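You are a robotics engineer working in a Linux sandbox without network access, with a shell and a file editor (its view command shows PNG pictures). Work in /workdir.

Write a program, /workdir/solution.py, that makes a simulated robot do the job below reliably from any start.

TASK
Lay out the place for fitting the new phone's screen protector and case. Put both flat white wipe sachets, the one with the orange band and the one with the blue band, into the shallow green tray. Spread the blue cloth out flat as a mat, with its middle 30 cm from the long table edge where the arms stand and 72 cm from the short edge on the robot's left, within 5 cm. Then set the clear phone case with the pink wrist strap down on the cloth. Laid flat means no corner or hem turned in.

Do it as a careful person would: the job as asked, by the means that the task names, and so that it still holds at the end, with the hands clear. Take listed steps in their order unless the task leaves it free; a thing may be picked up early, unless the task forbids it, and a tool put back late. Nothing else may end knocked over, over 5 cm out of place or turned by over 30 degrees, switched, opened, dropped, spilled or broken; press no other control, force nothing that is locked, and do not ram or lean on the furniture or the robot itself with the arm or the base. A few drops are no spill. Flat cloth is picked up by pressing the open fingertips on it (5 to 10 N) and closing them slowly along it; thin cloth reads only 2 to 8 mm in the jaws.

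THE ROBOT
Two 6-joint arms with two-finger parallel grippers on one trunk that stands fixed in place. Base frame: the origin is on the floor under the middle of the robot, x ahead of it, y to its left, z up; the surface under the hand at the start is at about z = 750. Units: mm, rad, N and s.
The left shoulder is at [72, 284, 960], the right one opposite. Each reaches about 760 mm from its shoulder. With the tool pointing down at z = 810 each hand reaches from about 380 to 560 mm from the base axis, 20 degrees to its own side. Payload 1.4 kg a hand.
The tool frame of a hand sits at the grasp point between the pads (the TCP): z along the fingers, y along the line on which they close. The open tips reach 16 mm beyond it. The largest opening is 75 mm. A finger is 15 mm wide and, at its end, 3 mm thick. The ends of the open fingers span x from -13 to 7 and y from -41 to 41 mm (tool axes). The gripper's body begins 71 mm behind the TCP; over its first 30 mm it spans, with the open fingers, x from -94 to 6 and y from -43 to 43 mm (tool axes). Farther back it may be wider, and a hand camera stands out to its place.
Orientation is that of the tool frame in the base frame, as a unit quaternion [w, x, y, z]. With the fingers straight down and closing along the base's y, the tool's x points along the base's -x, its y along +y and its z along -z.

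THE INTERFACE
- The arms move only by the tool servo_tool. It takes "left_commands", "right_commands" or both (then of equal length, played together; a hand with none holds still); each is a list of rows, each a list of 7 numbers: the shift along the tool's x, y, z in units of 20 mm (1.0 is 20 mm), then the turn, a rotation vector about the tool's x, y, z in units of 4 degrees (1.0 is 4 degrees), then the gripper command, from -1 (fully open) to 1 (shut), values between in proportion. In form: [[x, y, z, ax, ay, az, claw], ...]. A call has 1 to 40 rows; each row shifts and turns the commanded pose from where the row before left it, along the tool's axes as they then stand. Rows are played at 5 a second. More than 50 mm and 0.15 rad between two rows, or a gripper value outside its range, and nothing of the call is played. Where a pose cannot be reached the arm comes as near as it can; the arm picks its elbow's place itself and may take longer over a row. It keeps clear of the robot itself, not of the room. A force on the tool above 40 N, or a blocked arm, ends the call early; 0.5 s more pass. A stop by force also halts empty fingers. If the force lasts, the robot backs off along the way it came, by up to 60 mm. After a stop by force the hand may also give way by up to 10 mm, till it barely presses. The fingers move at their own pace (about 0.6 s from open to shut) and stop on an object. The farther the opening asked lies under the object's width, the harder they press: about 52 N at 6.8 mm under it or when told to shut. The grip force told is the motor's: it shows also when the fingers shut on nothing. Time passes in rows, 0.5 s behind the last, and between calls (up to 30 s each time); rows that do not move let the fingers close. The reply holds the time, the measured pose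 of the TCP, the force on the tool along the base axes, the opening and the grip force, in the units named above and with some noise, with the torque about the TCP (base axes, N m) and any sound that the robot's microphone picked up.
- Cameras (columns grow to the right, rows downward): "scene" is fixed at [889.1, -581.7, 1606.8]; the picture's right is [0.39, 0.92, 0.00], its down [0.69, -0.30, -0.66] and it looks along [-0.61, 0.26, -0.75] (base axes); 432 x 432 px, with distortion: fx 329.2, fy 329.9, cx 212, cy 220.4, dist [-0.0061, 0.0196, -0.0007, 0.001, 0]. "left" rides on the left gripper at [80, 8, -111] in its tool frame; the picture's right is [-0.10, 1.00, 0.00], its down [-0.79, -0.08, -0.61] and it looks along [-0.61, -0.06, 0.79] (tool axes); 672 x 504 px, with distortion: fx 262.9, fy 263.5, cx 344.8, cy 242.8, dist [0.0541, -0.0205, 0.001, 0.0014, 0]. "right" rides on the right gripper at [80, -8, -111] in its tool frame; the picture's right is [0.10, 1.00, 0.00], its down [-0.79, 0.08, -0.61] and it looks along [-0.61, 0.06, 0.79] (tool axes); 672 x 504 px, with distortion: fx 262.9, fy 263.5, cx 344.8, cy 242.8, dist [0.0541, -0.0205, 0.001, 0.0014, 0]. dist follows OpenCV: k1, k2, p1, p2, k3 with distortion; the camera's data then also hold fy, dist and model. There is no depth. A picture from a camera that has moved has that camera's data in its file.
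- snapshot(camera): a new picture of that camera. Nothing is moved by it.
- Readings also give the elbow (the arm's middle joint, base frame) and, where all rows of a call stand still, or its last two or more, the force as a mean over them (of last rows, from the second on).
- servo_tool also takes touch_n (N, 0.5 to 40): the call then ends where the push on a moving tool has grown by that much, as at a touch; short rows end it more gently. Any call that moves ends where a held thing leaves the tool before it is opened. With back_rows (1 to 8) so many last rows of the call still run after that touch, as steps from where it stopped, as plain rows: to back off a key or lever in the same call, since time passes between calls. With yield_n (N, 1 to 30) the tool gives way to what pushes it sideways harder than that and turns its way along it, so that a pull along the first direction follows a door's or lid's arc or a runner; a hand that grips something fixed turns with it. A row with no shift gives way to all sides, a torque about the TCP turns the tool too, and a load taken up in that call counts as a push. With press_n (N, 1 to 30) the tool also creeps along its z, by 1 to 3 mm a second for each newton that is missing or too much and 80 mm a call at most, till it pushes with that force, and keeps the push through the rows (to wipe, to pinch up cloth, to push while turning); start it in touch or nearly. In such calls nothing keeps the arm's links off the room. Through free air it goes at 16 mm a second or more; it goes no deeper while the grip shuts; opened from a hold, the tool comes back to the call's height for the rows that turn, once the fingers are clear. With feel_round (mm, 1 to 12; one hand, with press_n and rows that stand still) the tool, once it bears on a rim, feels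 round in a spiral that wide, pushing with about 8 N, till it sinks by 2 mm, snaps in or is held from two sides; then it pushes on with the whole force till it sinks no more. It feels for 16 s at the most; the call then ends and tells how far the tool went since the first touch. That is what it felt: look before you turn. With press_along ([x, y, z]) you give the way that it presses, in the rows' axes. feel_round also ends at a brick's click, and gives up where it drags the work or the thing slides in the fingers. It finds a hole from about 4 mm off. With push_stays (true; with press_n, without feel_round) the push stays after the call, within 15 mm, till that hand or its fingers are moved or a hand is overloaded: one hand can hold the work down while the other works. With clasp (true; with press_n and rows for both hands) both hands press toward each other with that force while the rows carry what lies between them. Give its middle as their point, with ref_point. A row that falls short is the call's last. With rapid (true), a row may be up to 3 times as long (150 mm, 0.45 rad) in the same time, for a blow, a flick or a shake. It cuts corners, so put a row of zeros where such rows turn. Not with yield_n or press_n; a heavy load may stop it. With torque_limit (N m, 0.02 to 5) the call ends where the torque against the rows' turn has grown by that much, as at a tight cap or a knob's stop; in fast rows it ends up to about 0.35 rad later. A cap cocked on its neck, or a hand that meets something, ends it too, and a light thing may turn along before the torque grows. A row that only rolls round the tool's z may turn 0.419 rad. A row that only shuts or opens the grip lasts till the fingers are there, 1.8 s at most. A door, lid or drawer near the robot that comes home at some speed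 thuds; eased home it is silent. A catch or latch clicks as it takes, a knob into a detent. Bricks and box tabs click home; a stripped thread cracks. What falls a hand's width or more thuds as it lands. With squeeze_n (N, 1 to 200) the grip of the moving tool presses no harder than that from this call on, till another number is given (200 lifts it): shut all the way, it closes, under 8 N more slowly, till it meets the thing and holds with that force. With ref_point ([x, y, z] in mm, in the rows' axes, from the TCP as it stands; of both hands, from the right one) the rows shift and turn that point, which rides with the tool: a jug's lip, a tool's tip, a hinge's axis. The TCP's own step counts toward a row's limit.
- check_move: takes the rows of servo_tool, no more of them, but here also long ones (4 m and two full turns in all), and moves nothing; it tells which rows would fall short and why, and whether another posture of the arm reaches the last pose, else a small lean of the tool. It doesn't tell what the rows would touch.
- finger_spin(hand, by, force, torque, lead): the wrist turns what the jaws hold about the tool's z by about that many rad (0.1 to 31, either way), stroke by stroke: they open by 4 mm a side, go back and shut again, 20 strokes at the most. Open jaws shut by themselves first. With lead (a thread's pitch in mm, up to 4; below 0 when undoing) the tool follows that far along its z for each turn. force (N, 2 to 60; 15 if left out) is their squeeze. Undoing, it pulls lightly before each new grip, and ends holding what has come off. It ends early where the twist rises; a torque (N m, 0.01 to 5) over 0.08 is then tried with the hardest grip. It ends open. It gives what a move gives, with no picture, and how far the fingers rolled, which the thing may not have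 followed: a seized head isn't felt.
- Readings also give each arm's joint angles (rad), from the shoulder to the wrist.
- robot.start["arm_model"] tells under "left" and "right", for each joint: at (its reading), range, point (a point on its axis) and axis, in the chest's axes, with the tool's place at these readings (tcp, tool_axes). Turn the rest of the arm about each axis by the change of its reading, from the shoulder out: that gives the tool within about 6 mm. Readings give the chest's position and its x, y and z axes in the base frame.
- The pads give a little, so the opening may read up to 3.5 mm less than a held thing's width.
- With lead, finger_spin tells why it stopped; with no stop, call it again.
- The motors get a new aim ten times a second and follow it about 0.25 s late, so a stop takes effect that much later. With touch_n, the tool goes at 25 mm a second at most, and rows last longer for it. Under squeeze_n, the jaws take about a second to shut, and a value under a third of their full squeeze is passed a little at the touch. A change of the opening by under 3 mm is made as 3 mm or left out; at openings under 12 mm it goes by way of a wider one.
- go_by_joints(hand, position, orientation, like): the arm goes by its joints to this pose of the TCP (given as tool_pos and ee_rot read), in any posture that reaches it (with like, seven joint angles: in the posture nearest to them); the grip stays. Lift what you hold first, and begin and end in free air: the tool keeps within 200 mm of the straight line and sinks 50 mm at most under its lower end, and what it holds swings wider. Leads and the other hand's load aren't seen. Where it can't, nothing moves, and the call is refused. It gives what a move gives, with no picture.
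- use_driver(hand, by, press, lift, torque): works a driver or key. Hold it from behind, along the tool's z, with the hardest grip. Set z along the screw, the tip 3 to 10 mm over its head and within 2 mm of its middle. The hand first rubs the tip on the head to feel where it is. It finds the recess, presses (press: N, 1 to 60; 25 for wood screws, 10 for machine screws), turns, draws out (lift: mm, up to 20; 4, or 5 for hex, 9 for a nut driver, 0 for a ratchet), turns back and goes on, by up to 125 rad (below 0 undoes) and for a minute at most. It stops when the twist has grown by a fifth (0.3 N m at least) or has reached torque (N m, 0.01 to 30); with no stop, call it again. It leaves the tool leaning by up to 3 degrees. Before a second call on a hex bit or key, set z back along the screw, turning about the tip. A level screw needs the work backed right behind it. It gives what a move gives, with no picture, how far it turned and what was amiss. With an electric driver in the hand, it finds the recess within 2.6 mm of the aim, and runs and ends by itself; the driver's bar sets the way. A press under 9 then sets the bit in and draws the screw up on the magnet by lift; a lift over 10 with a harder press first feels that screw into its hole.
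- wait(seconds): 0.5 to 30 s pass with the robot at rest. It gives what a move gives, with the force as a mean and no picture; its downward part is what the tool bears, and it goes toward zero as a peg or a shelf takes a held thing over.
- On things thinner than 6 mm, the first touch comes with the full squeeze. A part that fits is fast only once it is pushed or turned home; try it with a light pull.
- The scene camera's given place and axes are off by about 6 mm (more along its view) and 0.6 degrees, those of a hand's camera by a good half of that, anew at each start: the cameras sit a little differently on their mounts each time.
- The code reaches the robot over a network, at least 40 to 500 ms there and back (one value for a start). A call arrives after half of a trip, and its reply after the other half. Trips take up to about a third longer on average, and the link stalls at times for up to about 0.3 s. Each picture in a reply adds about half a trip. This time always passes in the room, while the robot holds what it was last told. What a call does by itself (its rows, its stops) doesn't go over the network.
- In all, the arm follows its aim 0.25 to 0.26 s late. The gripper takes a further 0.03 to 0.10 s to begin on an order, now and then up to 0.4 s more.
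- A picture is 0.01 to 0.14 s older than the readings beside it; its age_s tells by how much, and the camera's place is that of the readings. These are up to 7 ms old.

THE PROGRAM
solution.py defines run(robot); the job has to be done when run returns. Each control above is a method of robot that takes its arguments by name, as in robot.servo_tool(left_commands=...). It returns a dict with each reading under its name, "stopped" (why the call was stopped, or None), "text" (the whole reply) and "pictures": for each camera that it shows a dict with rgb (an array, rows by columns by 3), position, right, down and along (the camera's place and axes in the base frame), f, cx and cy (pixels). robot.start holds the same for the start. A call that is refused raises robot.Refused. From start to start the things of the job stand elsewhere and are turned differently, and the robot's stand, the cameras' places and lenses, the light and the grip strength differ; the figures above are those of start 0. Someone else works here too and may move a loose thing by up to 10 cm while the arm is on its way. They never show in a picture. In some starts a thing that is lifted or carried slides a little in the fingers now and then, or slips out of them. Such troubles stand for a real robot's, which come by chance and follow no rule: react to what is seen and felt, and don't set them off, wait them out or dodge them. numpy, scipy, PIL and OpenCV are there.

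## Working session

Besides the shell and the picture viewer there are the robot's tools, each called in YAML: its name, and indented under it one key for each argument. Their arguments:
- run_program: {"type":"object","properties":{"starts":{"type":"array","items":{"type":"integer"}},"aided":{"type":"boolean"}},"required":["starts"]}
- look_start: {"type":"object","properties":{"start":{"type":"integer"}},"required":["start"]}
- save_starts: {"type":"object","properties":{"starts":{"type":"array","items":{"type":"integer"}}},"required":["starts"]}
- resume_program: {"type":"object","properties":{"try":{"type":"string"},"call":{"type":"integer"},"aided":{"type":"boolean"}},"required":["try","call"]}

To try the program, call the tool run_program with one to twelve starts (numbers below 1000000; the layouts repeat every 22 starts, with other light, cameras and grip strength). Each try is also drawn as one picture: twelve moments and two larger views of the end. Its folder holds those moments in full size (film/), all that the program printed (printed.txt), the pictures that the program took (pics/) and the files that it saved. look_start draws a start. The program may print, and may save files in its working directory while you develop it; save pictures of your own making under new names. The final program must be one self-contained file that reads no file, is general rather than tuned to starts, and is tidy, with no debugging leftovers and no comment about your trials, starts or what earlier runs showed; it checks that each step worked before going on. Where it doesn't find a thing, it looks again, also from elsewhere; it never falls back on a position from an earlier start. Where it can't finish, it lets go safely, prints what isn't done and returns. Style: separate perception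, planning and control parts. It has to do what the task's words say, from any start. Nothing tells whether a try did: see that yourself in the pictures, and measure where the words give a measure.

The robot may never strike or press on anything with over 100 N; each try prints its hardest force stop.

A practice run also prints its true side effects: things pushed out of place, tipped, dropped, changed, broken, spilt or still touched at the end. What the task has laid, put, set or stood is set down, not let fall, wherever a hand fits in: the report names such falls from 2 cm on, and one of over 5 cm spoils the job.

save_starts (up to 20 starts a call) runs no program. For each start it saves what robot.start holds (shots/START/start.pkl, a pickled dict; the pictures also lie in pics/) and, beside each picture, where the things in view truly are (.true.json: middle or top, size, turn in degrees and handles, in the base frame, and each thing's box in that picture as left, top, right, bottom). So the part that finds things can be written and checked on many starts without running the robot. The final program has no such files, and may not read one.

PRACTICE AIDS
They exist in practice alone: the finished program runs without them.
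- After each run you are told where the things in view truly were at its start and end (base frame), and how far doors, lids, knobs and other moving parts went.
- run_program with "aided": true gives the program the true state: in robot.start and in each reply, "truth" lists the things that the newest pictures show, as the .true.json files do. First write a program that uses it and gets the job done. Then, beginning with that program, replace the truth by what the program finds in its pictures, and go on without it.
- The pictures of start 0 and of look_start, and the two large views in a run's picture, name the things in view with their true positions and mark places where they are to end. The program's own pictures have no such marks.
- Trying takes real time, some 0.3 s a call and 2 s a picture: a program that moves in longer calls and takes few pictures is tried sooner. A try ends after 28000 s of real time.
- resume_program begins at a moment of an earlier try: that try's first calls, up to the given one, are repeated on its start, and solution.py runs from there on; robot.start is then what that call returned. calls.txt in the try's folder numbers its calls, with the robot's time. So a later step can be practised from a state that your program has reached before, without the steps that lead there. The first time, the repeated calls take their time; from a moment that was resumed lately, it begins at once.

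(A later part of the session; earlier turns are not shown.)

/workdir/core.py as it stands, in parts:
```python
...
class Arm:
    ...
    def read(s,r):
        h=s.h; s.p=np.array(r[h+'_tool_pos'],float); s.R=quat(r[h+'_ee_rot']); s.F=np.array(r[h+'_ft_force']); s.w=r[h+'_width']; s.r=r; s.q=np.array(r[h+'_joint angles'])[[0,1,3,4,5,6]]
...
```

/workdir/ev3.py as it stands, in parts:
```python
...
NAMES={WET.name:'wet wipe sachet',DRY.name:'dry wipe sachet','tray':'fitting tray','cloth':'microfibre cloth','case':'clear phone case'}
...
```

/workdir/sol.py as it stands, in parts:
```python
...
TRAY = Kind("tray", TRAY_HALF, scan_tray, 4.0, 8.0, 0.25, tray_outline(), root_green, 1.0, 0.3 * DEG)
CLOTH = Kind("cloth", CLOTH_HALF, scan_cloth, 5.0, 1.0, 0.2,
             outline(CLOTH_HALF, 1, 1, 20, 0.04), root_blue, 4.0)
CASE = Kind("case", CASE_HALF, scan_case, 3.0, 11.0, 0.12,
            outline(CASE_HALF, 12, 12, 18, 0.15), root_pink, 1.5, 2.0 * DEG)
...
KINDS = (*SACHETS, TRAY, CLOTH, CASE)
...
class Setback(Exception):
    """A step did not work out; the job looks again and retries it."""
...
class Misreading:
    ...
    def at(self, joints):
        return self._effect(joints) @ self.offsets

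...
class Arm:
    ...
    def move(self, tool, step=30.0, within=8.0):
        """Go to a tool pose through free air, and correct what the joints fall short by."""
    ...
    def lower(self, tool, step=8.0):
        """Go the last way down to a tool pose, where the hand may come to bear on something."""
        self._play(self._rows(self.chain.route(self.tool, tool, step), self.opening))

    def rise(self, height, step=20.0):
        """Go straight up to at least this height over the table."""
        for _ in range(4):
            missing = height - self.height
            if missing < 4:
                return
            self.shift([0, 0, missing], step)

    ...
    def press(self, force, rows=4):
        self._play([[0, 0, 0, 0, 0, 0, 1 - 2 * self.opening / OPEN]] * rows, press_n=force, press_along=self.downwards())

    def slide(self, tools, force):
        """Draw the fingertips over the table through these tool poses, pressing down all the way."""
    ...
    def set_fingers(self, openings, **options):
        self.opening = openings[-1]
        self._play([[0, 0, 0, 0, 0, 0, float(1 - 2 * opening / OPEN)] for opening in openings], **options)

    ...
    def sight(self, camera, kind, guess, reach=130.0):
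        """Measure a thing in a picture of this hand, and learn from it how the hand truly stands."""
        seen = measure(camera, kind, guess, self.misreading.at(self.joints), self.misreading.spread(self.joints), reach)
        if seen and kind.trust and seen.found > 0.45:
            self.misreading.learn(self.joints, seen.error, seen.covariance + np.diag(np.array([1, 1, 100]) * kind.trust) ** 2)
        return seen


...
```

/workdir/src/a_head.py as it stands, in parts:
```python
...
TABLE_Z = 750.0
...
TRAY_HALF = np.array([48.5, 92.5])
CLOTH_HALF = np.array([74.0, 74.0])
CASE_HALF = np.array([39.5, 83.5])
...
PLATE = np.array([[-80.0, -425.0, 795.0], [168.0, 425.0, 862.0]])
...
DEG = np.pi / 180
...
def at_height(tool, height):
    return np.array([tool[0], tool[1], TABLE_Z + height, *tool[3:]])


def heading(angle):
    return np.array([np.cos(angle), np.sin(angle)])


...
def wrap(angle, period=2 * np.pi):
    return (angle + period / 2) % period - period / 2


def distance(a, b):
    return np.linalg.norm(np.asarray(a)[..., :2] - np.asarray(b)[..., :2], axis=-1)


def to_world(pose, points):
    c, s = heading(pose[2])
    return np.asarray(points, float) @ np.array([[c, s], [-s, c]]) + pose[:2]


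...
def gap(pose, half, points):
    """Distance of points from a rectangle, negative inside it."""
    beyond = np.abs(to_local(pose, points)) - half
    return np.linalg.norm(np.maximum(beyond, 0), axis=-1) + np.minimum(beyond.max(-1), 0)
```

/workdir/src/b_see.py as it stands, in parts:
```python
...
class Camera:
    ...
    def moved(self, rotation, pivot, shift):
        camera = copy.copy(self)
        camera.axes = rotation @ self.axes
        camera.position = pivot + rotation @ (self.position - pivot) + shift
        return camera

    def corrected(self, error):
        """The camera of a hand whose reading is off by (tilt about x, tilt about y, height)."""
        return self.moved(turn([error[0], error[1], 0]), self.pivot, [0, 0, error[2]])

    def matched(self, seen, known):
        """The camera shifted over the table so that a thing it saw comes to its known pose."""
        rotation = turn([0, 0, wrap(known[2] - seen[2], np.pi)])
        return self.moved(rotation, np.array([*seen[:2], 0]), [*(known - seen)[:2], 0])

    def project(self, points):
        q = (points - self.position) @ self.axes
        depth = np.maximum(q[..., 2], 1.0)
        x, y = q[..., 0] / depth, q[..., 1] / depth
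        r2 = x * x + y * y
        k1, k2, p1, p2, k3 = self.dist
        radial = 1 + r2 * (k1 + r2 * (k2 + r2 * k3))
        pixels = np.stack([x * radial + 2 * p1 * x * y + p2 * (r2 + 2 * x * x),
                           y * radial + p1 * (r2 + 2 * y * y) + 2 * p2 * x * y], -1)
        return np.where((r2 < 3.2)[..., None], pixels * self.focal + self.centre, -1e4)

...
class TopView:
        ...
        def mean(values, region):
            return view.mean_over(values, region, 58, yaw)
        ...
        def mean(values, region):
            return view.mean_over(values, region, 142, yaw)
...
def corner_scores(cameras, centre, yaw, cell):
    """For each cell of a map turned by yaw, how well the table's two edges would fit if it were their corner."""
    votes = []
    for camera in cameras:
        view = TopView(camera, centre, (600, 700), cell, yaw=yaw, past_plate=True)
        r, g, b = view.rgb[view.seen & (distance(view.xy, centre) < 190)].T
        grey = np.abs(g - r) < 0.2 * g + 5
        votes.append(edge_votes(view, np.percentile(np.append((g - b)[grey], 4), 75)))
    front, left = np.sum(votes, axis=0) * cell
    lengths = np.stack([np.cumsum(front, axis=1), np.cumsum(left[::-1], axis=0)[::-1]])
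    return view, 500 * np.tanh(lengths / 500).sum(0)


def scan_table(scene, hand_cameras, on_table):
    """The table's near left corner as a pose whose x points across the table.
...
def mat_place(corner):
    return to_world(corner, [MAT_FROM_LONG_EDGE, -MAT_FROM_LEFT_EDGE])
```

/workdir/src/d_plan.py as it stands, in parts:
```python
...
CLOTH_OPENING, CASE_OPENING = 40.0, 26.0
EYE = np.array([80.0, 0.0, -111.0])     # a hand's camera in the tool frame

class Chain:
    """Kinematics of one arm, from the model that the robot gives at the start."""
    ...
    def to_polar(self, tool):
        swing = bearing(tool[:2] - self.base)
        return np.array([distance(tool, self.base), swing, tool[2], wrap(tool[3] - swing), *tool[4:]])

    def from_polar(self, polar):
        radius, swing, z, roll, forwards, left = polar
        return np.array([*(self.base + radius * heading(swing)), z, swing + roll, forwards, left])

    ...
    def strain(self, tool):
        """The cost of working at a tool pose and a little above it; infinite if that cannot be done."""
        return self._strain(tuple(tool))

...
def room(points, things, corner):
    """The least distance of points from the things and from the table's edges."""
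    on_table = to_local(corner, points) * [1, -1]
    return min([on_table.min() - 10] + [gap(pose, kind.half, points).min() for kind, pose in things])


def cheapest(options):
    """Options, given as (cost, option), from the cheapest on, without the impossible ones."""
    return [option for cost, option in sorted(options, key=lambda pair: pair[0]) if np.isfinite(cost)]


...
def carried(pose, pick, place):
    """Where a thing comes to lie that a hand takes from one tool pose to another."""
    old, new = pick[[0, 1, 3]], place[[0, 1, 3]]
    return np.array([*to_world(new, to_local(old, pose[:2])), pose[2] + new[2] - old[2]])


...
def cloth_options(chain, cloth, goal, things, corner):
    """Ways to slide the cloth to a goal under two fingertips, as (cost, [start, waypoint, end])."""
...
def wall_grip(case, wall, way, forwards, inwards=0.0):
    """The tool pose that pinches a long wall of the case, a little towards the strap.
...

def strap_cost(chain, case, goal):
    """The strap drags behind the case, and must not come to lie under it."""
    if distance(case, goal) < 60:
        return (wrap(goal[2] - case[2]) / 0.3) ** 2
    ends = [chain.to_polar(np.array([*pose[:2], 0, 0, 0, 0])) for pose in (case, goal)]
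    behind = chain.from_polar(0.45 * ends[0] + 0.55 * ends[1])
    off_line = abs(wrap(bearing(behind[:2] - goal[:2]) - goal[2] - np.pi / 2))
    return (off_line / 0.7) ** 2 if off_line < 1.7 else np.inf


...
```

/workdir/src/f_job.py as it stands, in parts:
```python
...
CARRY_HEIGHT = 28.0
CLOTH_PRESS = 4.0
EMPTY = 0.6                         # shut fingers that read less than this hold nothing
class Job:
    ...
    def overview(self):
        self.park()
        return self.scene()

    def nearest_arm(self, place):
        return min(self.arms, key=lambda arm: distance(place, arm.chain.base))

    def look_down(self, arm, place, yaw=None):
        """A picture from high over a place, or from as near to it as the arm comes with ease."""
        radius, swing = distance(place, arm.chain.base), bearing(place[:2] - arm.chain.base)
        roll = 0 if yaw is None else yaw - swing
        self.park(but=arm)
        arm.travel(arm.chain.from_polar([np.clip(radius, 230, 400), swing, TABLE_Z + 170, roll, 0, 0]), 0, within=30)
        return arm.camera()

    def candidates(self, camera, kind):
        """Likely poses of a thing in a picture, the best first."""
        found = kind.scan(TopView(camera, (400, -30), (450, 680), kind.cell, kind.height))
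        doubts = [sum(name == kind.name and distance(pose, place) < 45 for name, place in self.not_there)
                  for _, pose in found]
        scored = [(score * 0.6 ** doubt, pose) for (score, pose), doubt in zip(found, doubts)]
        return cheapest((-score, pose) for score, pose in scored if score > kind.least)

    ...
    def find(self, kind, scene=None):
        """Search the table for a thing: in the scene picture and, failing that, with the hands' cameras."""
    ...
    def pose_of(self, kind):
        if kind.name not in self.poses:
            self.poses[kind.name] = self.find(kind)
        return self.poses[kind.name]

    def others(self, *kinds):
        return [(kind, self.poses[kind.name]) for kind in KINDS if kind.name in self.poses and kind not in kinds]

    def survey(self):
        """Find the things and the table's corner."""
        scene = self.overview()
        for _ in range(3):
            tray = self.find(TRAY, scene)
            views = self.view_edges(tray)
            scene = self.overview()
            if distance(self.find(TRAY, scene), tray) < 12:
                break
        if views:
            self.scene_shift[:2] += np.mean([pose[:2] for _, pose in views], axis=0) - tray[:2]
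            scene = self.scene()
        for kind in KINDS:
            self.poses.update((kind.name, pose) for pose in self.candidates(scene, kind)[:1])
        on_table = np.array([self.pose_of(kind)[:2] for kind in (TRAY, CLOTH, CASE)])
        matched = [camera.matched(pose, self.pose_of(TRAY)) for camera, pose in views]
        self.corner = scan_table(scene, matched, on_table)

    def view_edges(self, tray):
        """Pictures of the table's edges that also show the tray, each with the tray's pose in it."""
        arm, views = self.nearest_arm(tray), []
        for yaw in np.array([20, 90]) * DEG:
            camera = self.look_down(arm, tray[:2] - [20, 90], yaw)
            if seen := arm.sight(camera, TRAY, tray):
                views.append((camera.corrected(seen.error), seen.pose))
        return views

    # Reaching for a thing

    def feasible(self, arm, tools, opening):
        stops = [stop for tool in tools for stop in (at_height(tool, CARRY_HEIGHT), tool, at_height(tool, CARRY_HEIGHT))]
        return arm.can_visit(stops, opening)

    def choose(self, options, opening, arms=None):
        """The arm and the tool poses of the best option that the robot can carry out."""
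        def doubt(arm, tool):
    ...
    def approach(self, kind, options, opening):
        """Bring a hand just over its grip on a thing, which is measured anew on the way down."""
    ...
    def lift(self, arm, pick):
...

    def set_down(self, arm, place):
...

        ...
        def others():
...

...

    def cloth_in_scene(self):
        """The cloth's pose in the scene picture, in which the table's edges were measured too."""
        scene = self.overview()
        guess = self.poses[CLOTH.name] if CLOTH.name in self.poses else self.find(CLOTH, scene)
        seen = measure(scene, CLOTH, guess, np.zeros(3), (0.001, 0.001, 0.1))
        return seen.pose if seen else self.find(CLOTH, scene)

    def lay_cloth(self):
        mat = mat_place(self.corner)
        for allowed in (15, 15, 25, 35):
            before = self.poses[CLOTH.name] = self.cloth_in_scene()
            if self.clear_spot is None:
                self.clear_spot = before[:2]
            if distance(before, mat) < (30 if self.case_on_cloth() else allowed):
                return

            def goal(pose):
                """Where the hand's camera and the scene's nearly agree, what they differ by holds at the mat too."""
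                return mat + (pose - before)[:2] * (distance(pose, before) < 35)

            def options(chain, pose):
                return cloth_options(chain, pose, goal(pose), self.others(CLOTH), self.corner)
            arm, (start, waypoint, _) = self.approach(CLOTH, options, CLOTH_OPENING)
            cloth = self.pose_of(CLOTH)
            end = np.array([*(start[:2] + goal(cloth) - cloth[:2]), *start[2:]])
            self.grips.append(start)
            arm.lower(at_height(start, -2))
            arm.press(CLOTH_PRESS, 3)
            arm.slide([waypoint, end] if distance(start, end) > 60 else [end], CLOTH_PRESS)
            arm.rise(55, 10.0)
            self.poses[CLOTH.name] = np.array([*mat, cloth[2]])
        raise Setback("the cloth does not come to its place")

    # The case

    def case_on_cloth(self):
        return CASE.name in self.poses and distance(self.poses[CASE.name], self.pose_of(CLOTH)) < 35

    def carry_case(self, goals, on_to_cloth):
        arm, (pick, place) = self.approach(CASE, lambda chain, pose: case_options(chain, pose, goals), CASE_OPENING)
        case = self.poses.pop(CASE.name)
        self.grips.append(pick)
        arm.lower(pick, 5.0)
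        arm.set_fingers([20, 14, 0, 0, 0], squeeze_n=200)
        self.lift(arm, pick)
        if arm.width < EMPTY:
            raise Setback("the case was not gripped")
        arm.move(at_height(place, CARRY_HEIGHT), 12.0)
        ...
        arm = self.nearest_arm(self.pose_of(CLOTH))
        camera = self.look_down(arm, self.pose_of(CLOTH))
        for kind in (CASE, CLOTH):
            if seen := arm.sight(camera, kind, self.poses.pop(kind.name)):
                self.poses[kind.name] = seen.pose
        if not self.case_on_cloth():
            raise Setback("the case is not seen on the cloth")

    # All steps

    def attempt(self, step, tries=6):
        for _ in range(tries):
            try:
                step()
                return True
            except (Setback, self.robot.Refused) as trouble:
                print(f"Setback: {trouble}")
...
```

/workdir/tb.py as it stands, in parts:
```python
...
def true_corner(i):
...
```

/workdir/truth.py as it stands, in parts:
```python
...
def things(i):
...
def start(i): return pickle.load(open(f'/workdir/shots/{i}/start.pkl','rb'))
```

```bash
cd /workdir && python3 - <<'EOF'
def sub(path, *pairs):
    s=open(path).read()
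    for a,b in pairs:
        assert a in s,(path,a)
        s=s.replace(a,b)
    open(path,'w').write(s)
def between(path,a,b,new):
    s=open(path).read(); i=s.index(a); j=s.index(b,i) if b else len(s)
    open(path,'w').write(s[:i]+new+s[j:])
open('ed.py','w').write('''def sub(path, *pairs):
    s=open(path).read()
    for a,b in pairs:
        assert a in s,(path,a)
        s=s.replace(a,b)
    open(path,'w').write(s)
def between(path,a,b,new):
    s=open(path).read(); i=s.index(a); j=s.index(b,i) if b else len(s)
    open(path,'w').write(s[:i]+new+s[j:])
''')
between('src/b_see.py','    def matched(','    def project(','')
sub('src/b_see.py',('''        r, g, b = view.rgb[view.seen & (distance(view.xy, centre) < 190)].T
''','''        if camera.gripper:      # at a flatter angle the table shines, and the foot of the wall comes into view
            view.seen &= distance(view.xy, camera.position) < 1.3 * (camera.position[2] - TABLE_Z)
        r, g, b = view.rgb[view.seen & (distance(view.xy, centre) < 190)].T
'''))
sub('src/a_head.py',('CLOTH_HALF = np.array([74.0, 74.0])','CLOTH_HALF = np.array([76.5, 76.5])'))

between('src/d_plan.py','def strap_cost(',None,'''def beside_plate(case):
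    """Whether the case can be lowered on to this pose past the robot's plate."""
    plate = np.array([*PLATE[:, :2].mean(0), 0])
    swept = list(itertools.product((-1, 1), np.linspace(-1, 1 + STRAP_LEAD / CASE_HALF[1], 20))) * CASE_HALF
    return gap(plate, np.ptp(PLATE[:, :2], axis=0) / 2, to_world(case, swept)).min() > 8


def case_options(chain, case, goals, leans=(0, -15, 15, 28), inward_leans=(0, 10, 18, 24, 30, 35, 40)):
    """Ways to carry the case to one of the goals, given as (cost, pose), as (cost, [pick, up, over, place]).

    A dragging strap would hook things, so the case travels with the strap hanging free.
    It comes down on a slant, which lays the strap out behind it.
    """
    for hold in itertools.product((1, -1), (1, -1), np.array(leans) * DEG):
        picks = []
        for inwards in inward_leans:
            pick = wall_grip(case, *hold, inwards * DEG)
            up = chain.from_polar(chain.to_polar(at_height(pick, STRAP_HEIGHT)) - [50, 0, 0, 0, 0, 0])
            if np.isfinite(cost := chain.strain(pick)) and np.isfinite(chain.strain(up)):
                picks.append((cost, [pick, up]))
        for pick, up in cheapest(picks)[:3]:
            for cost, goal in goals:
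                place = wall_grip(goal, *hold)
                over = at_height(wall_grip(np.array([*to_world(goal, [0, STRAP_LEAD]), goal[2]]), *hold), STRAP_HEIGHT)
                if np.isfinite(chain.strain(place)) and np.isfinite(chain.strain(over)):
                    yield cost + chain.strain(pick) + (chain.strain(place) + chain.strain(over)) / 2, [pick, up, over, place]


def places_on_cloth(cloth):
    """Poses for the case, as near to the cloth's middle as the plate allows, as (cost, pose)."""
    offsets = [(0, 0)] + [(off, way * DEG) for off in (12, 24) for way in range(0, 360, 45)]
    for yaw in np.arange(-180, 180, 15) * DEG:
        for off, way in offsets:
            pose = np.array([*(cloth[:2] + off * heading(way)), yaw])
            if beside_plate(pose):
                yield off / 12, pose
                break


def staging_places(chains, clear_spot, goals, things, corner):
    """Poses near a clear spot where the case can wait for an arm that reaches the goals, as (cost, pose)."""
    for x, y, yaw in itertools.product((-60, 0, 60, 120), (-60, 0, 60), np.arange(-180, 180, 30) * DEG):
        pose = np.array([*(clear_spot + [x, y]), yaw])
        footprint = to_world(pose, list(itertools.product((-43, 0, 43), (-87, -44, 0, 44, 87, 125))))
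        if beside_plate(pose) and (free := room(footprint, things, corner)) > 8:
            onward = [cost for chain in chains for cost, _ in case_options(chain, pose, goals, (0,), (0,))]
            if onward:
                yield min(onward) + np.hypot(x, y) / 40 + max(0, 40 - free) / 10, pose
''')
sub('src/d_plan.py',('EYE = np','STRAP_HEIGHT, STRAP_LEAD = 120.0, 85.0     # how high the case travels, and from how far behind it comes down\nEYE = np'))

between('src/f_job.py','    def survey(','    # Reaching for','''    def survey(self):
        """Find the things, bring the scene camera into line with the hands, and find the table's corner."""
        scene = self.overview()
        on_table = np.array([self.find(kind, scene)[:2] for kind in (TRAY, CLOTH, CASE)])
        rough = scan_table(scene, [], on_table)
        arm = self.nearest_arm(to_world(rough, [200, -170]))
        tray = self.find(TRAY, scene)
        seen = arm.sight(self.look_down(arm, tray), TRAY, tray)
        views = []
        for spot, yaw in (([280, -130], 20), ([130, -200], 90)):
            camera = self.look_down(arm, to_world(rough, spot), rough[2] + yaw * DEG)
            arm.sight(camera, TRAY, tray)
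            views.append(camera.corrected(arm.misreading.at(arm.joints)))
        scene = self.overview()
        if seen is None or distance(self.find(TRAY, scene), tray) > 12:
            raise Setback("the tray is not where it was expected")
        self.scene_shift[:2] += seen.pose[:2] - tray[:2]
        scene = scene.moved(np.eye(3), 0, [*(seen.pose - tray)[:2], 0])
        for kind in KINDS:
            self.poses.update((kind.name, pose) for pose in self.candidates(scene, kind)[:1])
        self.corner = scan_table(scene, views, on_table)

''')
sub('src/f_job.py',('''        roll = 0 if yaw is None else yaw - swing
''','''        roll = 0 if yaw is None else np.clip(wrap(yaw - swing), -1.8, 1.8)
'''),('np.clip(radius, 230, 400)','np.clip(radius, 230, 410)'),
('''        stops = [stop for tool in tools for stop in (at_height(tool, CARRY_HEIGHT), tool, at_height(tool, CARRY_HEIGHT))]
''','''        stops = []
        for tool in tools:
            above = at_height(tool, CARRY_HEIGHT)
            stops += [above, tool, above] if tool[2] < above[2] else [tool]
'''))
between('src/f_job.py','    def cloth_in_scene(','    # All steps','''    def lay_cloth(self):
        mat = mat_place(self.corner)
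        if self.case_on_cloth() and distance(self.pose_of(CLOTH), mat) < 30:
            return

        def options(chain, pose):
            return cloth_options(chain, pose, mat, self.others(CLOTH), self.corner)
        for allowed in (14, 14, 20, 30):
            arm, (start, waypoint, _) = self.approach(CLOTH, options, CLOTH_OPENING)
            cloth = self.pose_of(CLOTH)
            if self.clear_spot is None:
                self.clear_spot = cloth[:2]
            if distance(cloth, mat) < allowed:
                arm.rise(55)
                return
            end = np.array([*(start[:2] + mat - cloth[:2]), *start[2:]])
            self.grips.append(start)
            del self.poses[CLOTH.name]
            arm.lower(at_height(start, -2))
            arm.press(CLOTH_PRESS, 3)
            arm.slide([waypoint, end] if distance(start, end) > 60 else [end], CLOTH_PRESS)
            arm.rise(55, 10.0)
            self.poses[CLOTH.name] = carried(cloth, start, end)
        raise Setback("the cloth does not come to its place")

    # The case

    def case_on_cloth(self):
        return CASE.name in self.poses and distance(self.poses[CASE.name], self.pose_of(CLOTH)) < 42

    def carry_case(self, goals, on_to_cloth):
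        arm, (pick, up, over, place) = self.approach(CASE, lambda chain, pose: case_options(chain, pose, goals), CASE_OPENING)
        case = self.poses.pop(CASE.name)
        self.grips.append(pick)
        arm.lower(pick, 5.0)
        arm.set_fingers([20, 14, 0, 0, 0], squeeze_n=200)
        self.lift(arm, pick)
        if arm.width < EMPTY:
            raise Setback("the case was not gripped")
        arm.move(up, 15.0, within=20)
        arm.move(over, 22.0, within=12)
        arm.move(at_height(place, CARRY_HEIGHT), 12.0)
        if on_to_cloth and (seen := arm.sight(arm.camera(), CLOTH, self.pose_of(CLOTH))):
            place[:2] += seen.pose[:2] - self.pose_of(CLOTH)[:2]
            self.poses[CLOTH.name] = seen.pose
            arm.move(at_height(place, CARRY_HEIGHT), 8.0, within=5)
        self.set_down(arm, at_height(place, 2))
        self.poses[CASE.name] = carried(case, pick, place)

    def set_case(self):
        if not self.case_on_cloth():
            goals = list(places_on_cloth(self.pose_of(CLOTH)))
            try:
                self.carry_case(goals, True)
            except OutOfReach:
                chains = [arm.chain for arm in self.arms]
                self.carry_case(list(staging_places(chains, self.clear_spot, goals, self.others(CASE), self.corner)), False)
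                self.carry_case(goals, True)
        arm = self.nearest_arm(self.pose_of(CLOTH))
        camera = self.look_down(arm, self.pose_of(CLOTH))
        for kind in (CASE, CLOTH):
            if seen := arm.sight(camera, kind, self.poses.pop(kind.name)):
                self.poses[kind.name] = seen.pose
        if not self.case_on_cloth():
            raise Setback("the case is not seen on the cloth")

''')
EOF
sh build.sh; cat pl1.py | head -20; cat > pl3.py <<'EOF'
import sys,time
from tb import *
from dev import ft,fp
from multiprocessing import Pool
def one(i):
    s=start(i); T={}
    for j in (i,i+22,i+44,i+66): T={**things(j),**T}
    P={k:np.array([*T[NAMES[k.name]]['centre'][:2],T[NAMES[k.name]].get('yaw',0)*DEG]) for k in KINDS}
    tc=true_corner(i); chains=[Chain(s,h) for h in ('left','right')]; mat=np.array([*mat_place(tc),tc[2]])
    t=time.time(); goals=list(places_on_cloth(mat)); out='%d goals %d '%(i,len(goals))
    def best(case,goals):
        o=[(c,ch,tl) for ch in (0,1) for c,tl in case_options(chains[ch],case,goals)]
        return min(o,key=lambda a:a[0]) if o else None,len(o)
    b,n=best(P[CASE],goals)
    if b is None:
        st=list(staging_places(chains,P[CLOTH][:2],goals,[(TRAY,P[TRAY]),(CLOTH,mat)],tc)); out+='stages %d %.0fs '%(len(st),time.time()-t)
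        b,n=best(P[CASE],st)
    return out+('n%d c%.1f %s %s'%(n,b[0],'lr'[b[1]],' '.join(map(ft,(b[2][0],b[2][3])))) if b else 'NONE')+' %.0fs'%(time.time()-t)
if __name__=='__main__':
    for r in Pool(2).imap(one,range(22)): print(r)
EOF
OMP_NUM_THREADS=1 python3 pl3.py
```

```text
import sys,time
from ev3 import *
def layout(i):
    T={}
    for k in range(i%22,102,22): T.update(things(k))
    P={k.name:np.array([*T[NAMES[k.name]]['centre'][:2],T[NAMES[k.name]].get('yaw',T['clear middle patch']['yaw']+4.5)*DEG]) for k in(WET,DRY,TRAY,CLOTH,CASE)}
    p=T['clear middle patch']; yaw=(p['yaw']+90)*DEG; corner=np.array([*to_world(np.array([*p['top'][:2],yaw]),[-300,720]),yaw])
    return P,corner,{h:Chain(start(i),h) for h in('left','right')}
def ft(t): return '(%d %d y%d p%d s%d)'%(t[0],t[1],wrap(t[3])/DEG,round(t[4]/DEG),round(t[5]/DEG))
if __name__=='__main__':
  for i in range(22):
    P,corner,C=layout(i); out='%2d'%i; t0=time.time()
    for k,o in((WET,DRY),(DRY,WET)):
        th=[(x,P[x.name]) for x in(o,TRAY,CLOTH,CASE)]
        opts=[(c,h,a) for h in C for c,a in sachet_options(C[h],P[k.name],P['tray'],[P[o.name]],th,corner)]
        c,h,(a,b)=min(opts,key=lambda x:x[0]); P[k.name]=b[[0,1,3]]
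        out+=' | %s %.1f %s cl%d rm%d %s'%(h[0],c,ft(a),C[h].clearance(a),room(fingertips(a,75),th,corner),ft(b))
    print(out,'%.1fs'%(time.time()-t0))
0 goals 9 n57 c2.6 r (602 -121 h2 y-88 p0.0 s10.0) (185 -513 h0 y0 p0.0 s0.0) 1s
1 goals 24 stages 56 2s n221 c2.5 l (511 340 h0 y-43 p15.0 s0.0) (258 -51 h0 y-120 p15.0 s0.0) 3s
2 goals 24 stages 52 2s n183 c1.8 l (561 390 h2 y-43 p0.0 s10.0) (308 -1 h0 y-120 p0.0 s0.0) 3s
3 goals 24 stages 60 2s n164 c2.2 l (561 340 h0 y-43 p15.0 s0.0) (308 -51 h0 y-120 p15.0 s0.0) 3s
4 goals 10 n72 c6.4 r (639 -85 h6 y92 p0.0 s-30.0) (261 -416 h0 y-90 p0.0 s-0.0) 1s
5 goals 20 n192 c2.8 r (638 -156 h4 y-88 p0.0 s18.0) (165 -540 h0 y-75 p0.0 s0.0) 1s
6 goals 24 stages 60 2s n164 c2.2 l (561 340 h0 y-43 p15.0 s0.0) (308 -51 h0 y-120 p15.0 s0.0) 3s
7 goals 22 n127 c5.8 r (710 -156 h7 y-88 p0.0 s35.0) (236 -540 h0 y-75 p0.0 s0.0) 1s
8 goals 24 stages 52 2s n183 c1.8 l (561 390 h2 y-43 p0.0 s10.0) (308 -1 h0 y-120 p0.0 s0.0) 3s
9 goals 17 n120 c2.3 r (566 -156 h2 y-88 p0.0 s10.0) (126 -554 h0 y-30 p0.0 s0.0) 1s
10 goals 24 stages 66 2s n88 c3.6 l (561 290 h0 y-43 p15.0 s0.0) (308 -41 h0 y-120 p15.0 s0.0) 3s
11 goals 24 stages 54 2s n268 c2.5 l (565 447 h0 y-43 p15.0 s-0.0) (327 -40 h0 y-120 p15.0 s-0.0) 3s
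12 goals 24 stages 54 2s n151 c2.2 l (561 340 h0 y-43 p15.0 s0.0) (308 -51 h0 y-120 p15.0 s0.0) 3s
13 goals 22 n254 c3.5 r (673 -192 h5 y-88 p0.0 s24.0) (193 -566 h0 y-90 p0.0 s0.0) 1s
14 goals 24 stages 52 2s n183 c1.8 l (561 390 h2 y-43 p0.0 s10.0) (308 -1 h0 y-120 p0.0 s0.0) 3s
15 goals 24 stages 60 2s n164 c2.2 l (561 340 h0 y-43 p15.0 s0.0) (308 -51 h0 y-120 p15.0 s0.0) 3s
16 goals 9 n57 c2.6 r (602 -121 h2 y-88 p0.0 s10.0) (185 -513 h0 y0 p0.0 s0.0) 1s
17 goals 24 stages 54 2s n265 c2.5 l (565 447 h0 y-43 p15.0 s-0.0) (327 -40 h0 y-120 p15.0 s-0.0) 3s
18 goals 24 stages 59 2s n81 c4.1 l (561 290 h0 y-43 p15.0 s0.0) (254 -64 h0 y-90 p15.0 s0.0) 3s
19 goals 24 stages 60 2s n165 c2.2 l (561 340 h0 y-43 p15.0 s0.0) (308 -51 h0 y-120 p15.0 s0.0) 3s
20 goals 24 stages 60 2s n164 c2.2 l (561 340 h0 y-43 p15.0 s0.0) (308 -51 h0 y-120 p15.0 s0.0) 3s
21 goals 20 n234 c1.9 r (602 -192 h2 y-88 p0.0 s10.0) (123 -566 h0 y-90 p0.0 s0.0) 1s
```

run_program:
  starts: [5,18,12,7]

```text
start 5: the program ran to its end; ended at 172 s after 128 calls; force stops 0; side effects: protector backing was pushed out of place; picture: runs/018_start5/film.png
truly, at the start (base frame, mm): dry wipe sachet middle [434.0, 84.0, 751.0], turned -159.0 degrees; fitting tray middle [488.0, -206.0, 756.0], turned -142.0 degrees; wet wipe sachet middle [284.0, -194.0, 751.0], turned -40.0 degrees; microfibre cloth middle [213.0, -287.0, 751.0], its own corners [[206.0, -179.0, 751.0], [110.0, -291.0, 751.0], [219.0, -390.0, 751.0], [315.0, -278.0, 751.0]], 100% lying open; clear middle patch top [198.0, -509.0, 750.0], turned -135.0 degrees; clear phone case middle [676.0, -133.0, 758.0], turned -178.0 degrees; new phone middle [536.0, -429.0, 755.0], turned -135.0 degrees; card holder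 middle [39.0, -614.0, 752.0], turned -137.0 degrees; triangle card middle [-8.0, -601.0, 751.0], turned -99.0 degrees; felt squeegee middle [442.0, -633.0, 753.0], turned -123.0 degrees
truly, at the end (base frame, mm): dry wipe sachet middle [467.0, -176.0, 755.0], turned 128.0 degrees; fitting tray middle [488.0, -206.0, 756.0], turned -142.0 degrees; wet wipe sachet middle [517.0, -238.0, 755.0], turned -53.0 degrees; microfibre cloth middle [197.0, -516.0, 750.0], its own corners [[193.0, -408.0, 751.0], [93.0, -517.0, 751.0], [200.0, -619.0, 751.0], [299.0, -510.0, 751.0]], 100% lying open; clear middle patch top [198.0, -509.0, 750.0], turned -135.0 degrees; clear phone case middle [211.0, -520.0, 756.0], turned -164.0 degrees; strap collar middle [254.0, -618.0, 756.0], turned to 1.0 degrees (shut -95.0, open 95.0); new phone middle [536.0, -429.0, 755.0], turned -135.0 degrees
truly, parts that move: strap collar turns from -95 (shut) to 95 (open) degrees: -0.8 at the start, -2.6 to 75.1 on the way, 1 at the end; strap ring turns from -55 (shut) to 105 (open) degrees: 0.1 at the start, 0.1 to 0.1 on the way, 0.1 at the end

start 18: the program ran to its end; ended at 236 s after 164 calls; force stops 0; side effects: protector was pushed out of place; sleeve was pushed out of place; picture: runs/018_start18/film.png
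truly, at the start (base frame, mm): dry wipe sachet middle [272.0, 274.0, 751.0], turned 67.0 degrees; fitting tray middle [407.0, 162.0, 756.0], turned -173.0 degrees; wet wipe sachet middle [298.0, 102.0, 751.0], turned 64.0 degrees; microfibre cloth middle [354.0, -102.0, 751.0], its own corners [[272.0, -31.0, 751.0], [284.0, -179.0, 751.0], [431.0, -171.0, 751.0], [419.0, -24.0, 751.0]], 100% lying open; clear middle patch top [500.0, -270.0, 750.0], turned -90.0 degrees; clear phone case middle [572.0, 334.0, 758.0], turned -133.0 degrees; screen protector middle [536.0, 354.0, 751.0], turned -170.0 degrees; backing film middle [540.0, 355.0, 751.0], turned -170.0 degrees; paper sleeve middle [534.0, 369.0, 752.0]; wrist strap middle [643.0, 203.0, 754.0]; trapezium card middle [336.0, -491.0, 750.0], turned -85.0 degrees; card holder middle [462.0, -457.0, 752.0], turned -92.0 degrees; triangle card middle [420.0, -481.0, 751.0], turned -54.0 degrees; strap collar middle [647.0, 258.0, 756.0], turned to -0.8 degrees (shut -95.0, open 95.0); circle card middle [400.0, -503.0, 750.0], turned -90.0 degrees; star card middle [360.0, -513.0, 751.0], turned -90.0 degrees
truly, at the end (base frame, mm): dry wipe sachet middle [406.0, 199.0, 755.0], turned 97.0 degrees; fitting tray middle [407.0, 162.0, 756.0], turned -173.0 degrees; wet wipe sachet middle [415.0, 123.0, 755.0], turned 97.0 degrees; microfibre cloth middle [492.0, -293.0, 751.0], its own corners [[413.0, -220.0, 751.0], [420.0, -368.0, 751.0], [568.0, -363.0, 751.0], [559.0, -216.0, 751.0]], 100% lying open; clear middle patch top [500.0, -270.0, 750.0], turned -90.0 degrees; clear phone case middle [505.0, -296.0, 758.0], turned 86.0 degrees; screen protector middle [311.0, -358.0, 750.0], turned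 43.0 degrees; backing film middle [309.0, -360.0, 750.0], turned 43.0 degrees; wrist strap middle [343.0, -281.0, 754.0]; strap collar middle [397.0, -296.0, 756.0], turned to -0.1 degrees (shut -95.0, open 95.0); trapezium card middle [336.0, -491.0, 750.0], turned -85.0 degrees; star card middle [360.0, -513.0, 751.0], turned -90.0 degrees; triangle card middle [420.0, -481.0, 751.0], turned -54.0 degrees; circle card middle [400.0, -503.0, 750.0], turned -90.0 degrees; card holder middle [462.0, -457.0, 752.0], turned -92.0 degrees; square card middle [300.0, -608.0, 750.0], turned -80.0 degrees
truly, parts that move: strap collar turns from -95 (shut) to 95 (open) degrees: -0.8 at the start, -3.5 to 95 on the way, -0.1 at the end; new phone power key slides from 0 (shut) to 1 (open) mm: -0 at the start, -0 to -0 on the way, -0 at the end; new phone volume down key slides from 0 (shut) to 1 (open) mm: -0 at the start, -0 to -0 on the way, -0 at the end; strap ring turns from -55 (shut) to 105 (open) degrees: 36.6 at the start, 1.1 to 76 on the way, 35.7 at the end

start 12: the program ran to its end; ended at 275 s after 174 calls; force stops 0; side effects: none; picture: runs/018_start12/film.png
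truly, at the start (base frame, mm): dry wipe sachet middle [343.0, 353.0, 751.0], turned 87.0 degrees; fitting tray middle [449.0, 176.0, 756.0], turned 101.0 degrees; wet wipe sachet middle [239.0, 182.0, 751.0], turned -85.0 degrees; microfibre cloth middle [354.0, -52.0, 751.0], its own corners [[272.0, 18.0, 751.0], [284.0, -129.0, 751.0], [431.0, -121.0, 751.0], [419.0, 26.0, 751.0]], 100% lying open; clear middle patch top [500.0, -220.0, 750.0], turned -90.0 degrees; clear phone case middle [572.0, 384.0, 758.0], turned -133.0 degrees; trapezium card middle [336.0, -441.0, 750.0], turned -86.0 degrees; card holder middle [461.0, -407.0, 752.0], turned -92.0 degrees; triangle card middle [419.0, -431.0, 751.0], turned -54.0 degrees; circle card middle [400.0, -453.0, 750.0], turned -90.0 degrees; star card middle [359.0, -463.0, 751.0], turned -90.0 degrees; screen protector middle [536.0, 404.0, 751.0], turned -170.0 degrees; backing film middle [540.0, 405.0, 751.0], turned -170.0 degrees; wrist strap middle [643.0, 253.0, 754.0]; paper sleeve middle [534.0, 419.0, 752.0]; strap collar middle [647.0, 308.0, 756.0], turned to -0.8 degrees (shut -95.0, open 95.0)
truly, at the end (base frame, mm): dry wipe sachet middle [413.0, 171.0, 755.0], turned 10.0 degrees; fitting tray middle [449.0, 176.0, 756.0], turned 101.0 degrees; wet wipe sachet middle [460.0, 173.0, 756.0], turned -160.0 degrees; microfibre cloth middle [491.0, -227.0, 750.0], its own corners [[410.0, -156.0, 751.0], [421.0, -303.0, 751.0], [569.0, -296.0, 751.0], [557.0, -149.0, 751.0]], 100% lying open; clear middle patch top [500.0, -220.0, 750.0], turned -90.0 degrees; clear phone case middle [498.0, -223.0, 756.0], turned 85.0 degrees; wrist strap middle [336.0, -219.0, 754.0]; trapezium card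 middle [336.0, -441.0, 750.0], turned -86.0 degrees; strap collar middle [390.0, -227.0, 756.0], turned to 1.0 degrees (shut -95.0, open 95.0); star card middle [359.0, -463.0, 751.0], turned -90.0 degrees; strap ring middle [408.0, -220.0, 756.0], turned to 48.7 degrees (shut -55.0, open 105.0); circle card middle [400.0, -453.0, 750.0], turned -90.0 degrees; triangle card middle [419.0, -431.0, 751.0], turned -54.0 degrees; card holder middle [461.0, -407.0, 752.0], turned -92.0 degrees; square card middle [300.0, -558.0, 750.0], turned -80.0 degrees; clear wrapper middle [433.0, -533.0, 752.0]
truly, parts that move: strap collar turns from -95 (shut) to 95 (open) degrees: -0.8 at the start, -12 to 90.2 on the way, 1 at the end; strap ring turns from -55 (shut) to 105 (open) degrees: 0.1 at the start, 0.1 to 48.7 on the way, 48.7 at the end; new phone power key slides from 0 (shut) to 1 (open) mm: -0 at the start, -0 to -0 on the way, -0 at the end; new phone volume down key slides from 0 (shut) to 1 (open) mm: -0 at the start, -0 to -0 on the way, -0 at the end; new phone volume up key slides from 0 (shut) to 1 (open) mm: -0 at the start, -0 to -0 on the way, -0 at the end

start 7: the program ran to its end; ended at 279 s after 184 calls; force stops 0; side effects: fitting tray was pushed out of place; picture: runs/018_start7/film.png
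truly, at the start (base frame, mm): dry wipe sachet middle [479.0, 57.0, 751.0], turned 3.0 degrees; fitting tray middle [486.0, -83.0, 756.0], turned 132.0 degrees; wet wipe sachet middle [358.0, -164.0, 751.0], turned -37.0 degrees; microfibre cloth middle [284.0, -287.0, 751.0], its own corners [[276.0, -179.0, 751.0], [180.0, -291.0, 751.0], [290.0, -390.0, 751.0], [386.0, -278.0, 751.0]], 100% lying open; clear middle patch top [269.0, -509.0, 750.0], turned -135.0 degrees; clear phone case middle [747.0, -133.0, 758.0], turned -178.0 degrees; card holder middle [109.0, -614.0, 752.0], turned -137.0 degrees; triangle card middle [63.0, -601.0, 751.0], turned -99.0 degrees; new phone middle [607.0, -429.0, 755.0], turned -135.0 degrees; felt squeegee middle [512.0, -632.0, 753.0], turned -123.0 degrees
truly, at the end (base frame, mm): dry wipe sachet middle [455.0, 30.0, 755.0], turned -141.0 degrees; fitting tray middle [487.0, 48.0, 756.0], turned 131.0 degrees; wet wipe sachet middle [518.0, 81.0, 755.0], turned -47.0 degrees; microfibre cloth middle [274.0, -481.0, 750.0], its own corners [[270.0, -373.0, 751.0], [170.0, -482.0, 751.0], [277.0, -584.0, 751.0], [375.0, -474.0, 751.0]], 100% lying open; clear middle patch top [269.0, -509.0, 750.0], turned -135.0 degrees; clear phone case middle [287.0, -472.0, 756.0], turned -164.0 degrees; strap collar middle [324.0, -574.0, 756.0], turned to 1.0 degrees (shut -95.0, open 95.0); wrist strap middle [326.0, -626.0, 754.0]; card holder middle [109.0, -614.0, 752.0], turned -137.0 degrees; triangle card middle [63.0, -601.0, 751.0], turned -99.0 degrees
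truly, parts that move: strap collar turns from -95 (shut) to 95 (open) degrees: -0.8 at the start, -1.1 to 95 on the way, 1 at the end
```

```bash
cd /workdir && grep -A22 'chose.*h0 y-43\|chose left (5' runs/018_start18/out.txt | cut -c1-150 | sed -n 1,40p; grep -n 'see case' runs/018_start5/out.txt;  grep -v '^ *[0-9]* [lr] ' runs/018_start7/out.txt | cut -c1-150 | sed -n 1,75p
```

```text
    chose left (556 299 h2 y-40 p0.0 s10.0) (506 299 h120 y-40 p0.0 s10.0) (242 -115 h120 y-150 p0.0 s0.0) (316 -72 h0 y-150 p0.0 s0.0)
 87 l 13r (549 297 h66 y-40 p-0.7 s9.0) w26.1 F[ 4 -1  0]  
 88  see case NONE guess (565 343 -130)
!!! SETBACK 88 the case is not where it was expected
Setback: the case is not where it was expected
 89 l 13r (266 332 h280 y8 p16.9 s0.5) w26.1 F[ 0  1 -4]  
    find case (568 340 -130)
!!! SETBACK 90 no hand can reach it
    chose left (559 295 h0 y-40 p15.0 s0.0) (509 296 h120 y-40 p15.0 s0.0) (255 -142 h120 y-90 p15.0 s0.0) (255 -57 h0 y-90 p15.0 s0.0)
 92 l 13r (565 301 h84 y-39 p16.2 s1.3) w26.1 F[-9 -1  0]  
 93 l  1r (560 296 h70 y-40 p15.0 s-0.0) w26.1 F[7 2 2]  
 94  see case (575 336 -133) e[ 2.4 -5.4  3.5] 0.61/0.69 guess (568 340 -130)
 96 l  2r (563 292 h23 y-43 p15.0 s0.0) w26.1 F[1 0 2]  
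 97  see case (575 335 -133) e[ 2.9 -6.4  2.4] 0.53/0.54 guess (575 336 -133)
 99 l  5r (564 289 h4 y-43 p14.7 s0.0) w26.1 F[-1  1  2]  
100 l  5r (567 289 h4 y-43 p15.1 s0.4) w1.2 F[-1  1  4] squeeze_n=200 
101 l  5r (564 289 h10 y-43 p14.2 s-0.3) w0.8 F[-4  0 -1]  
102 l  4r (558 288 h21 y-43 p13.1 s-1.4) w0.8 F[ 3  2 -2]  
103 l  2r (557 288 h27 y-43 p13.1 s-1.4) w0.8 F[ 2  0 -2]  
104 l  8r (513 292 h123 y-41 p15.7 s0.2) w0.8 F[ 1 -2 -1]  
105 l 26r (256 -141 h123 y-90 p15.0 s0.4) w0.8 F[-6 12 -2]  
106 l 11r (255 -56 h22 y-90 p13.8 s0.2) w0.8 F[ 2 -4 -1]  
107 l  4r (258 -62 h11 y-90 p15.8 s0.9) w0.8 F[-1  1  2]  
108 l  4r (258 -64 h11 y-90 p16.3 s1.0) w14.0 F[0 0 3]  
109 l  5r (255 -58 h42 y-90 p15.0 s0.2) w14.0 F[ 0  1 -2]  
110 l  2r (256 -58 h54 y-90 p15.0 s0.2) w14.0 F[-1  1 -2]  
111 l 20r (269 331 h287 y8 p16.5 s-0.9) w14.0 F[-3  0 -4]  
    chose right (255 -57 h0 y90 p0.0 s-0.0) (224 -96 h120 y90 p0.0 s-0.0) (373 -282 h120 y15 p0.0 s-0.0) (455 -260 h0 y15 p0.0 s-0.0)
113 r 16r (253 -60 h76 y90 p0.1 s-0.2) w26.1 F[-2 -3  1]  
114  see case (293 -39 -176) e[-0.2  2.4 -5.5] 0.72/0.78 guess (295 -36 180)
116 r  2r (259 -59 h23 y94 p0.6 s-0.7) w26.1 F[1 1 2]  
100:104  see case (682 -133 180) e[-0.2 -3.4  2.6] 0.62/0.67 guess (676 -137 -180)
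102:107  see case (679 -130 179) e[-0.4 -3.4  1.1] 0.58/0.60 guess (682 -133 180)
117:123  see case (218 -514 -165) e[ 1.6 -2.4  3.7] 0.86/0.99 guess (208 -517 -165)
124:127  see case (222 -519 -165) e[ 0.2 -3.7  2.3] 0.83/0.93 guess (218 -514 -165)
    find tray (482 -86 130)
    find cloth (285 -290 50)
    find case (745 -134 -175)
    find tray (482 -86 130)
  5  see tray (486 -77 131) e[-1.4  2.6  0.1] 0.61/0.61 guess (482 -86 130)
  7  see tray (493 -80 131) e[-0.1  1.7  1.6] 0.99/1.00 guess (482 -86 130)
  9  see tray (487 -69 131) e[-0.1  1.9 -0.8] 0.78/0.78 guess (482 -86 130)
    find tray (482 -86 130)
    survey {'orange band': '(478 67 0)', 'e blue band': '(364 -155 -30)', 'tray': '(486 -78 130)', 'cloth': '(290 -280 50)', 'case': '(748 -125 -175)'
    chose left (478 67 h0 y0 p22.0 s0.0) (456 -102 h4 y-50 p22.0 s0.0)
 14  see orange band (487 54 3) e[ 2.8 -0.5 -0.5] 1.00/1.00 guess (478 67 0)
    chose left (486 53 h0 y3 p22.0 s0.0) (456 -102 h4 y-50 p22.0 s0.0)
 17  see orange band (485 53 3) e[ 3.1 -0.3  0.7] 0.94/1.00 guess (487 54 3)
 27  see tray (487 -102 131) e[4.4 0.9 2.1] 0.75/0.83 guess (486 -78 130)
    chose left (458 -126 h4 y-49 p30.0 s0.0)
 33  see tray NONE guess (487 -102 131)
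    find tray (490 -86 135)
    chose left (463 -112 h4 y-45 p22.0 s0.0)
 38  see tray NONE guess (490 -86 135)
    find tray (490 -86 135)
    chose left (463 -112 h4 y-45 p22.0 s0.0)
 42  see tray (491 -108 133) e[ 5.1 -0.2 -0. ] 0.75/0.82 guess (490 -86 135)
    chose left (463 -133 h4 y-47 p30.0 s0.0)
!!! SETBACK 43 the tray was not seen under the hand
Setback: the tray was not seen under the hand
    find sachet with the orange band (463 67 0)
    chose right (463 67 h0 y90 p22.0 s0.0) (463 -133 h4 y-47 p22.0 s0.0)
 54  see orange band (462 82 4) e[-0.4  3.3 -6.4] 0.98/1.00 guess (463 67 0)
    chose right (462 81 h0 y94 p22.0 s0.0) (463 -133 h4 y-47 p22.0 s0.0)
 57  see orange band (461 83 4) e[-0.6  3.3 -5.7] 0.91/1.00 guess (462 82 4)
 67  see tray NONE guess (491 -108 133)
    find tray (490 54 130)
    chose right (460 29 h4 y-50 p12.0 s0.0)
 72  see tray (489 62 130) e[-1.4  1.9 -1.1] 0.80/0.86 guess (490 54 130)
 80  see tray (496 50 131) e[ 3.6 -0.8 -0.3] 0.91/0.92 guess (489 62 130)
 80  see orange band (465 23 -141) e[ 1.4 -1.  -5.1] 1.00/1.00 guess (467 24 -139)
    chose left (364 -155 h0 y-30 p22.0 s0.0) (524 74 h4 y-49 p22.0 s0.0)
 83  see e blue band (361 -174 -37) e[ 3.4 -1.9 -5.9] 1.00/1.00 guess (364 -155 -30)
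    chose left (361 -174 h0 y-37 p22.0 s0.0) (524 74 h4 y-49 p22.0 s0.0)
 87  see e blue band (359 -178 -37) e[ 3.2 -1.7 -6. ] 1.00/1.00 guess (361 -174 -37)
 96  see tray (494 41 132) e[ 2.9  1.2 -1.4] 0.78/0.83 guess (496 50 131)
103  see tray (495 48 132) e[ 3.  -1.1 -2.3] 0.83/0.87 guess (494 41 132)
103  see orange band (464 24 -141) e[ 1.6 -0.8 -4.8] 0.91/0.91 guess (465 22 -140)
103  see e blue band (523 78 -47) e[ 2.3 -0.  -2.6] 0.58/0.58 guess (524 73 -48)
    chose right (290 -280 h0 y0 p0.0 s0.0) (306 -383 h0 y0 p0.0 s0.0) (274 -494 h0 y0 p0.0 s0.0)
107  see cloth (299 -287 49) e[ 0.6 -4.   2.1] 0.78/0.85 guess (290 -280 50)
110  see cloth (291 -290 49) e[-0.4 -1.5  7.4] 0.70/0.72 guess (299 -287 49)
113  see cloth (290 -290 49) e[-0.3 -1.1  7.1] 0.72/0.76 guess (291 -290 49)
    chose right (274 -494 h0 y-30 p0.0 s0.0) (274 -494 h0 y-30 p0.0 s0.0) (274 -494 h0 y-30 p0.0 s0.0)
123  see cloth (277 -499 48) e[ 1.8 -1.9  4.1] 0.75/0.84 guess (274 -494 49)
127  see cloth (273 -498 48) e[ 1.4 -0.1  5.8] 0.71/0.76 guess (277 -499 48)
    chose right (712 -150 h7 y-85 p0.0 s35.0) (664 -161 h120 y-85 p0.0 s35.0) (263 -611 h120 y-75 p0.0 s0.0) (241 -529 h0 y-75 p0.0 s0.0)
134  see case (757 -125 178) e[ 0.9  2.1 -7.7] 0.62/0.67 guess (748 -125 -175)
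138  see case (755 -127 179) e[-1.1  1.9 -8.9] 0.44/0.60 guess (757 -125 178)
!!! SETBACK 144 the case was not gripped
Setback: the case was not gripped
    find case (70 -545 120)
    chose right (31 -521 h0 y-150 p0.0 s0.0) (37 -472 h120 y-150 p0.0 s0.0) (263 -611 h120 y-75 p0.0 s0.0) (241 -529 h0 y-75 p0.0 s0.0)
150  see case NONE guess (70 -545 120)
!!! SETBACK 150 the case is not where it was expected
Setback: the case is not where it was expected
    find case (313 -278 -145)
    chose right (293 -318 h0 y-55 p0.0 s0.0) (243 -314 h120 y-55 p0.0 s0.0) (263 -611 h120 y-75 p0.0 s0.0) (241 -529 h0 y-75 p0.0 s0.0)
155  see case (321 -284 -143) e[ 5.8 -0.7  2.2] 0.74/0.83 guess (313 -278 -145)
158  see case (318 -294 -143) e[ 2.1  3.5 10.9] 0.56/0.65 guess (321 -284 -143)
    chose right (299 -335 h0 y-53 p0.0 s0.0) (250 -328 h120 y-53 p0.0 s0.0) (263 -611 h120 y-75 p0.0 s0.0) (241 -529 h0 y-75 p0.0 s0.0)
161  see case (317 -292 -143) e[3.7 2.1 7.7] 0.54/0.56 guess (318 -294 -143)
170  see cloth (279 -495 46) e[ 8.5 -5.6 -0.1] 0.65/0.68 guess (273 -498 48)
177  see case (289 -484 -165) e[4.2 0.  9.2] 0.89/1.00 guess (279 -495 -165)
177  see cloth (288 -494 46) e[ 4.  -3.5  5.8] 0.97/1.00 guess (279 -495 46)
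180  see tray (494 49 132) e[ 3.2 -1.2 -1.8] 0.87/0.89 guess (495 48 132)
180  see orange band (465 24 -141) e[ 1.6 -1.6 -4.9] 0.88/0.88 guess (462 25 -141)
180  see e blue band (523 78 -47) e[ 2.1 -0.3 -2.6] 0.81/0.81 guess (522 79 -47)
183  see case (290 -485 -165) e[ 3.9 -0.2 10. ] 0.92/1.00 guess (289 -484 -165)
183  see cloth (291 -494 46) e[ 4.  -3.9  6.5] 0.96/1.00 guess (288 -494 46)
```

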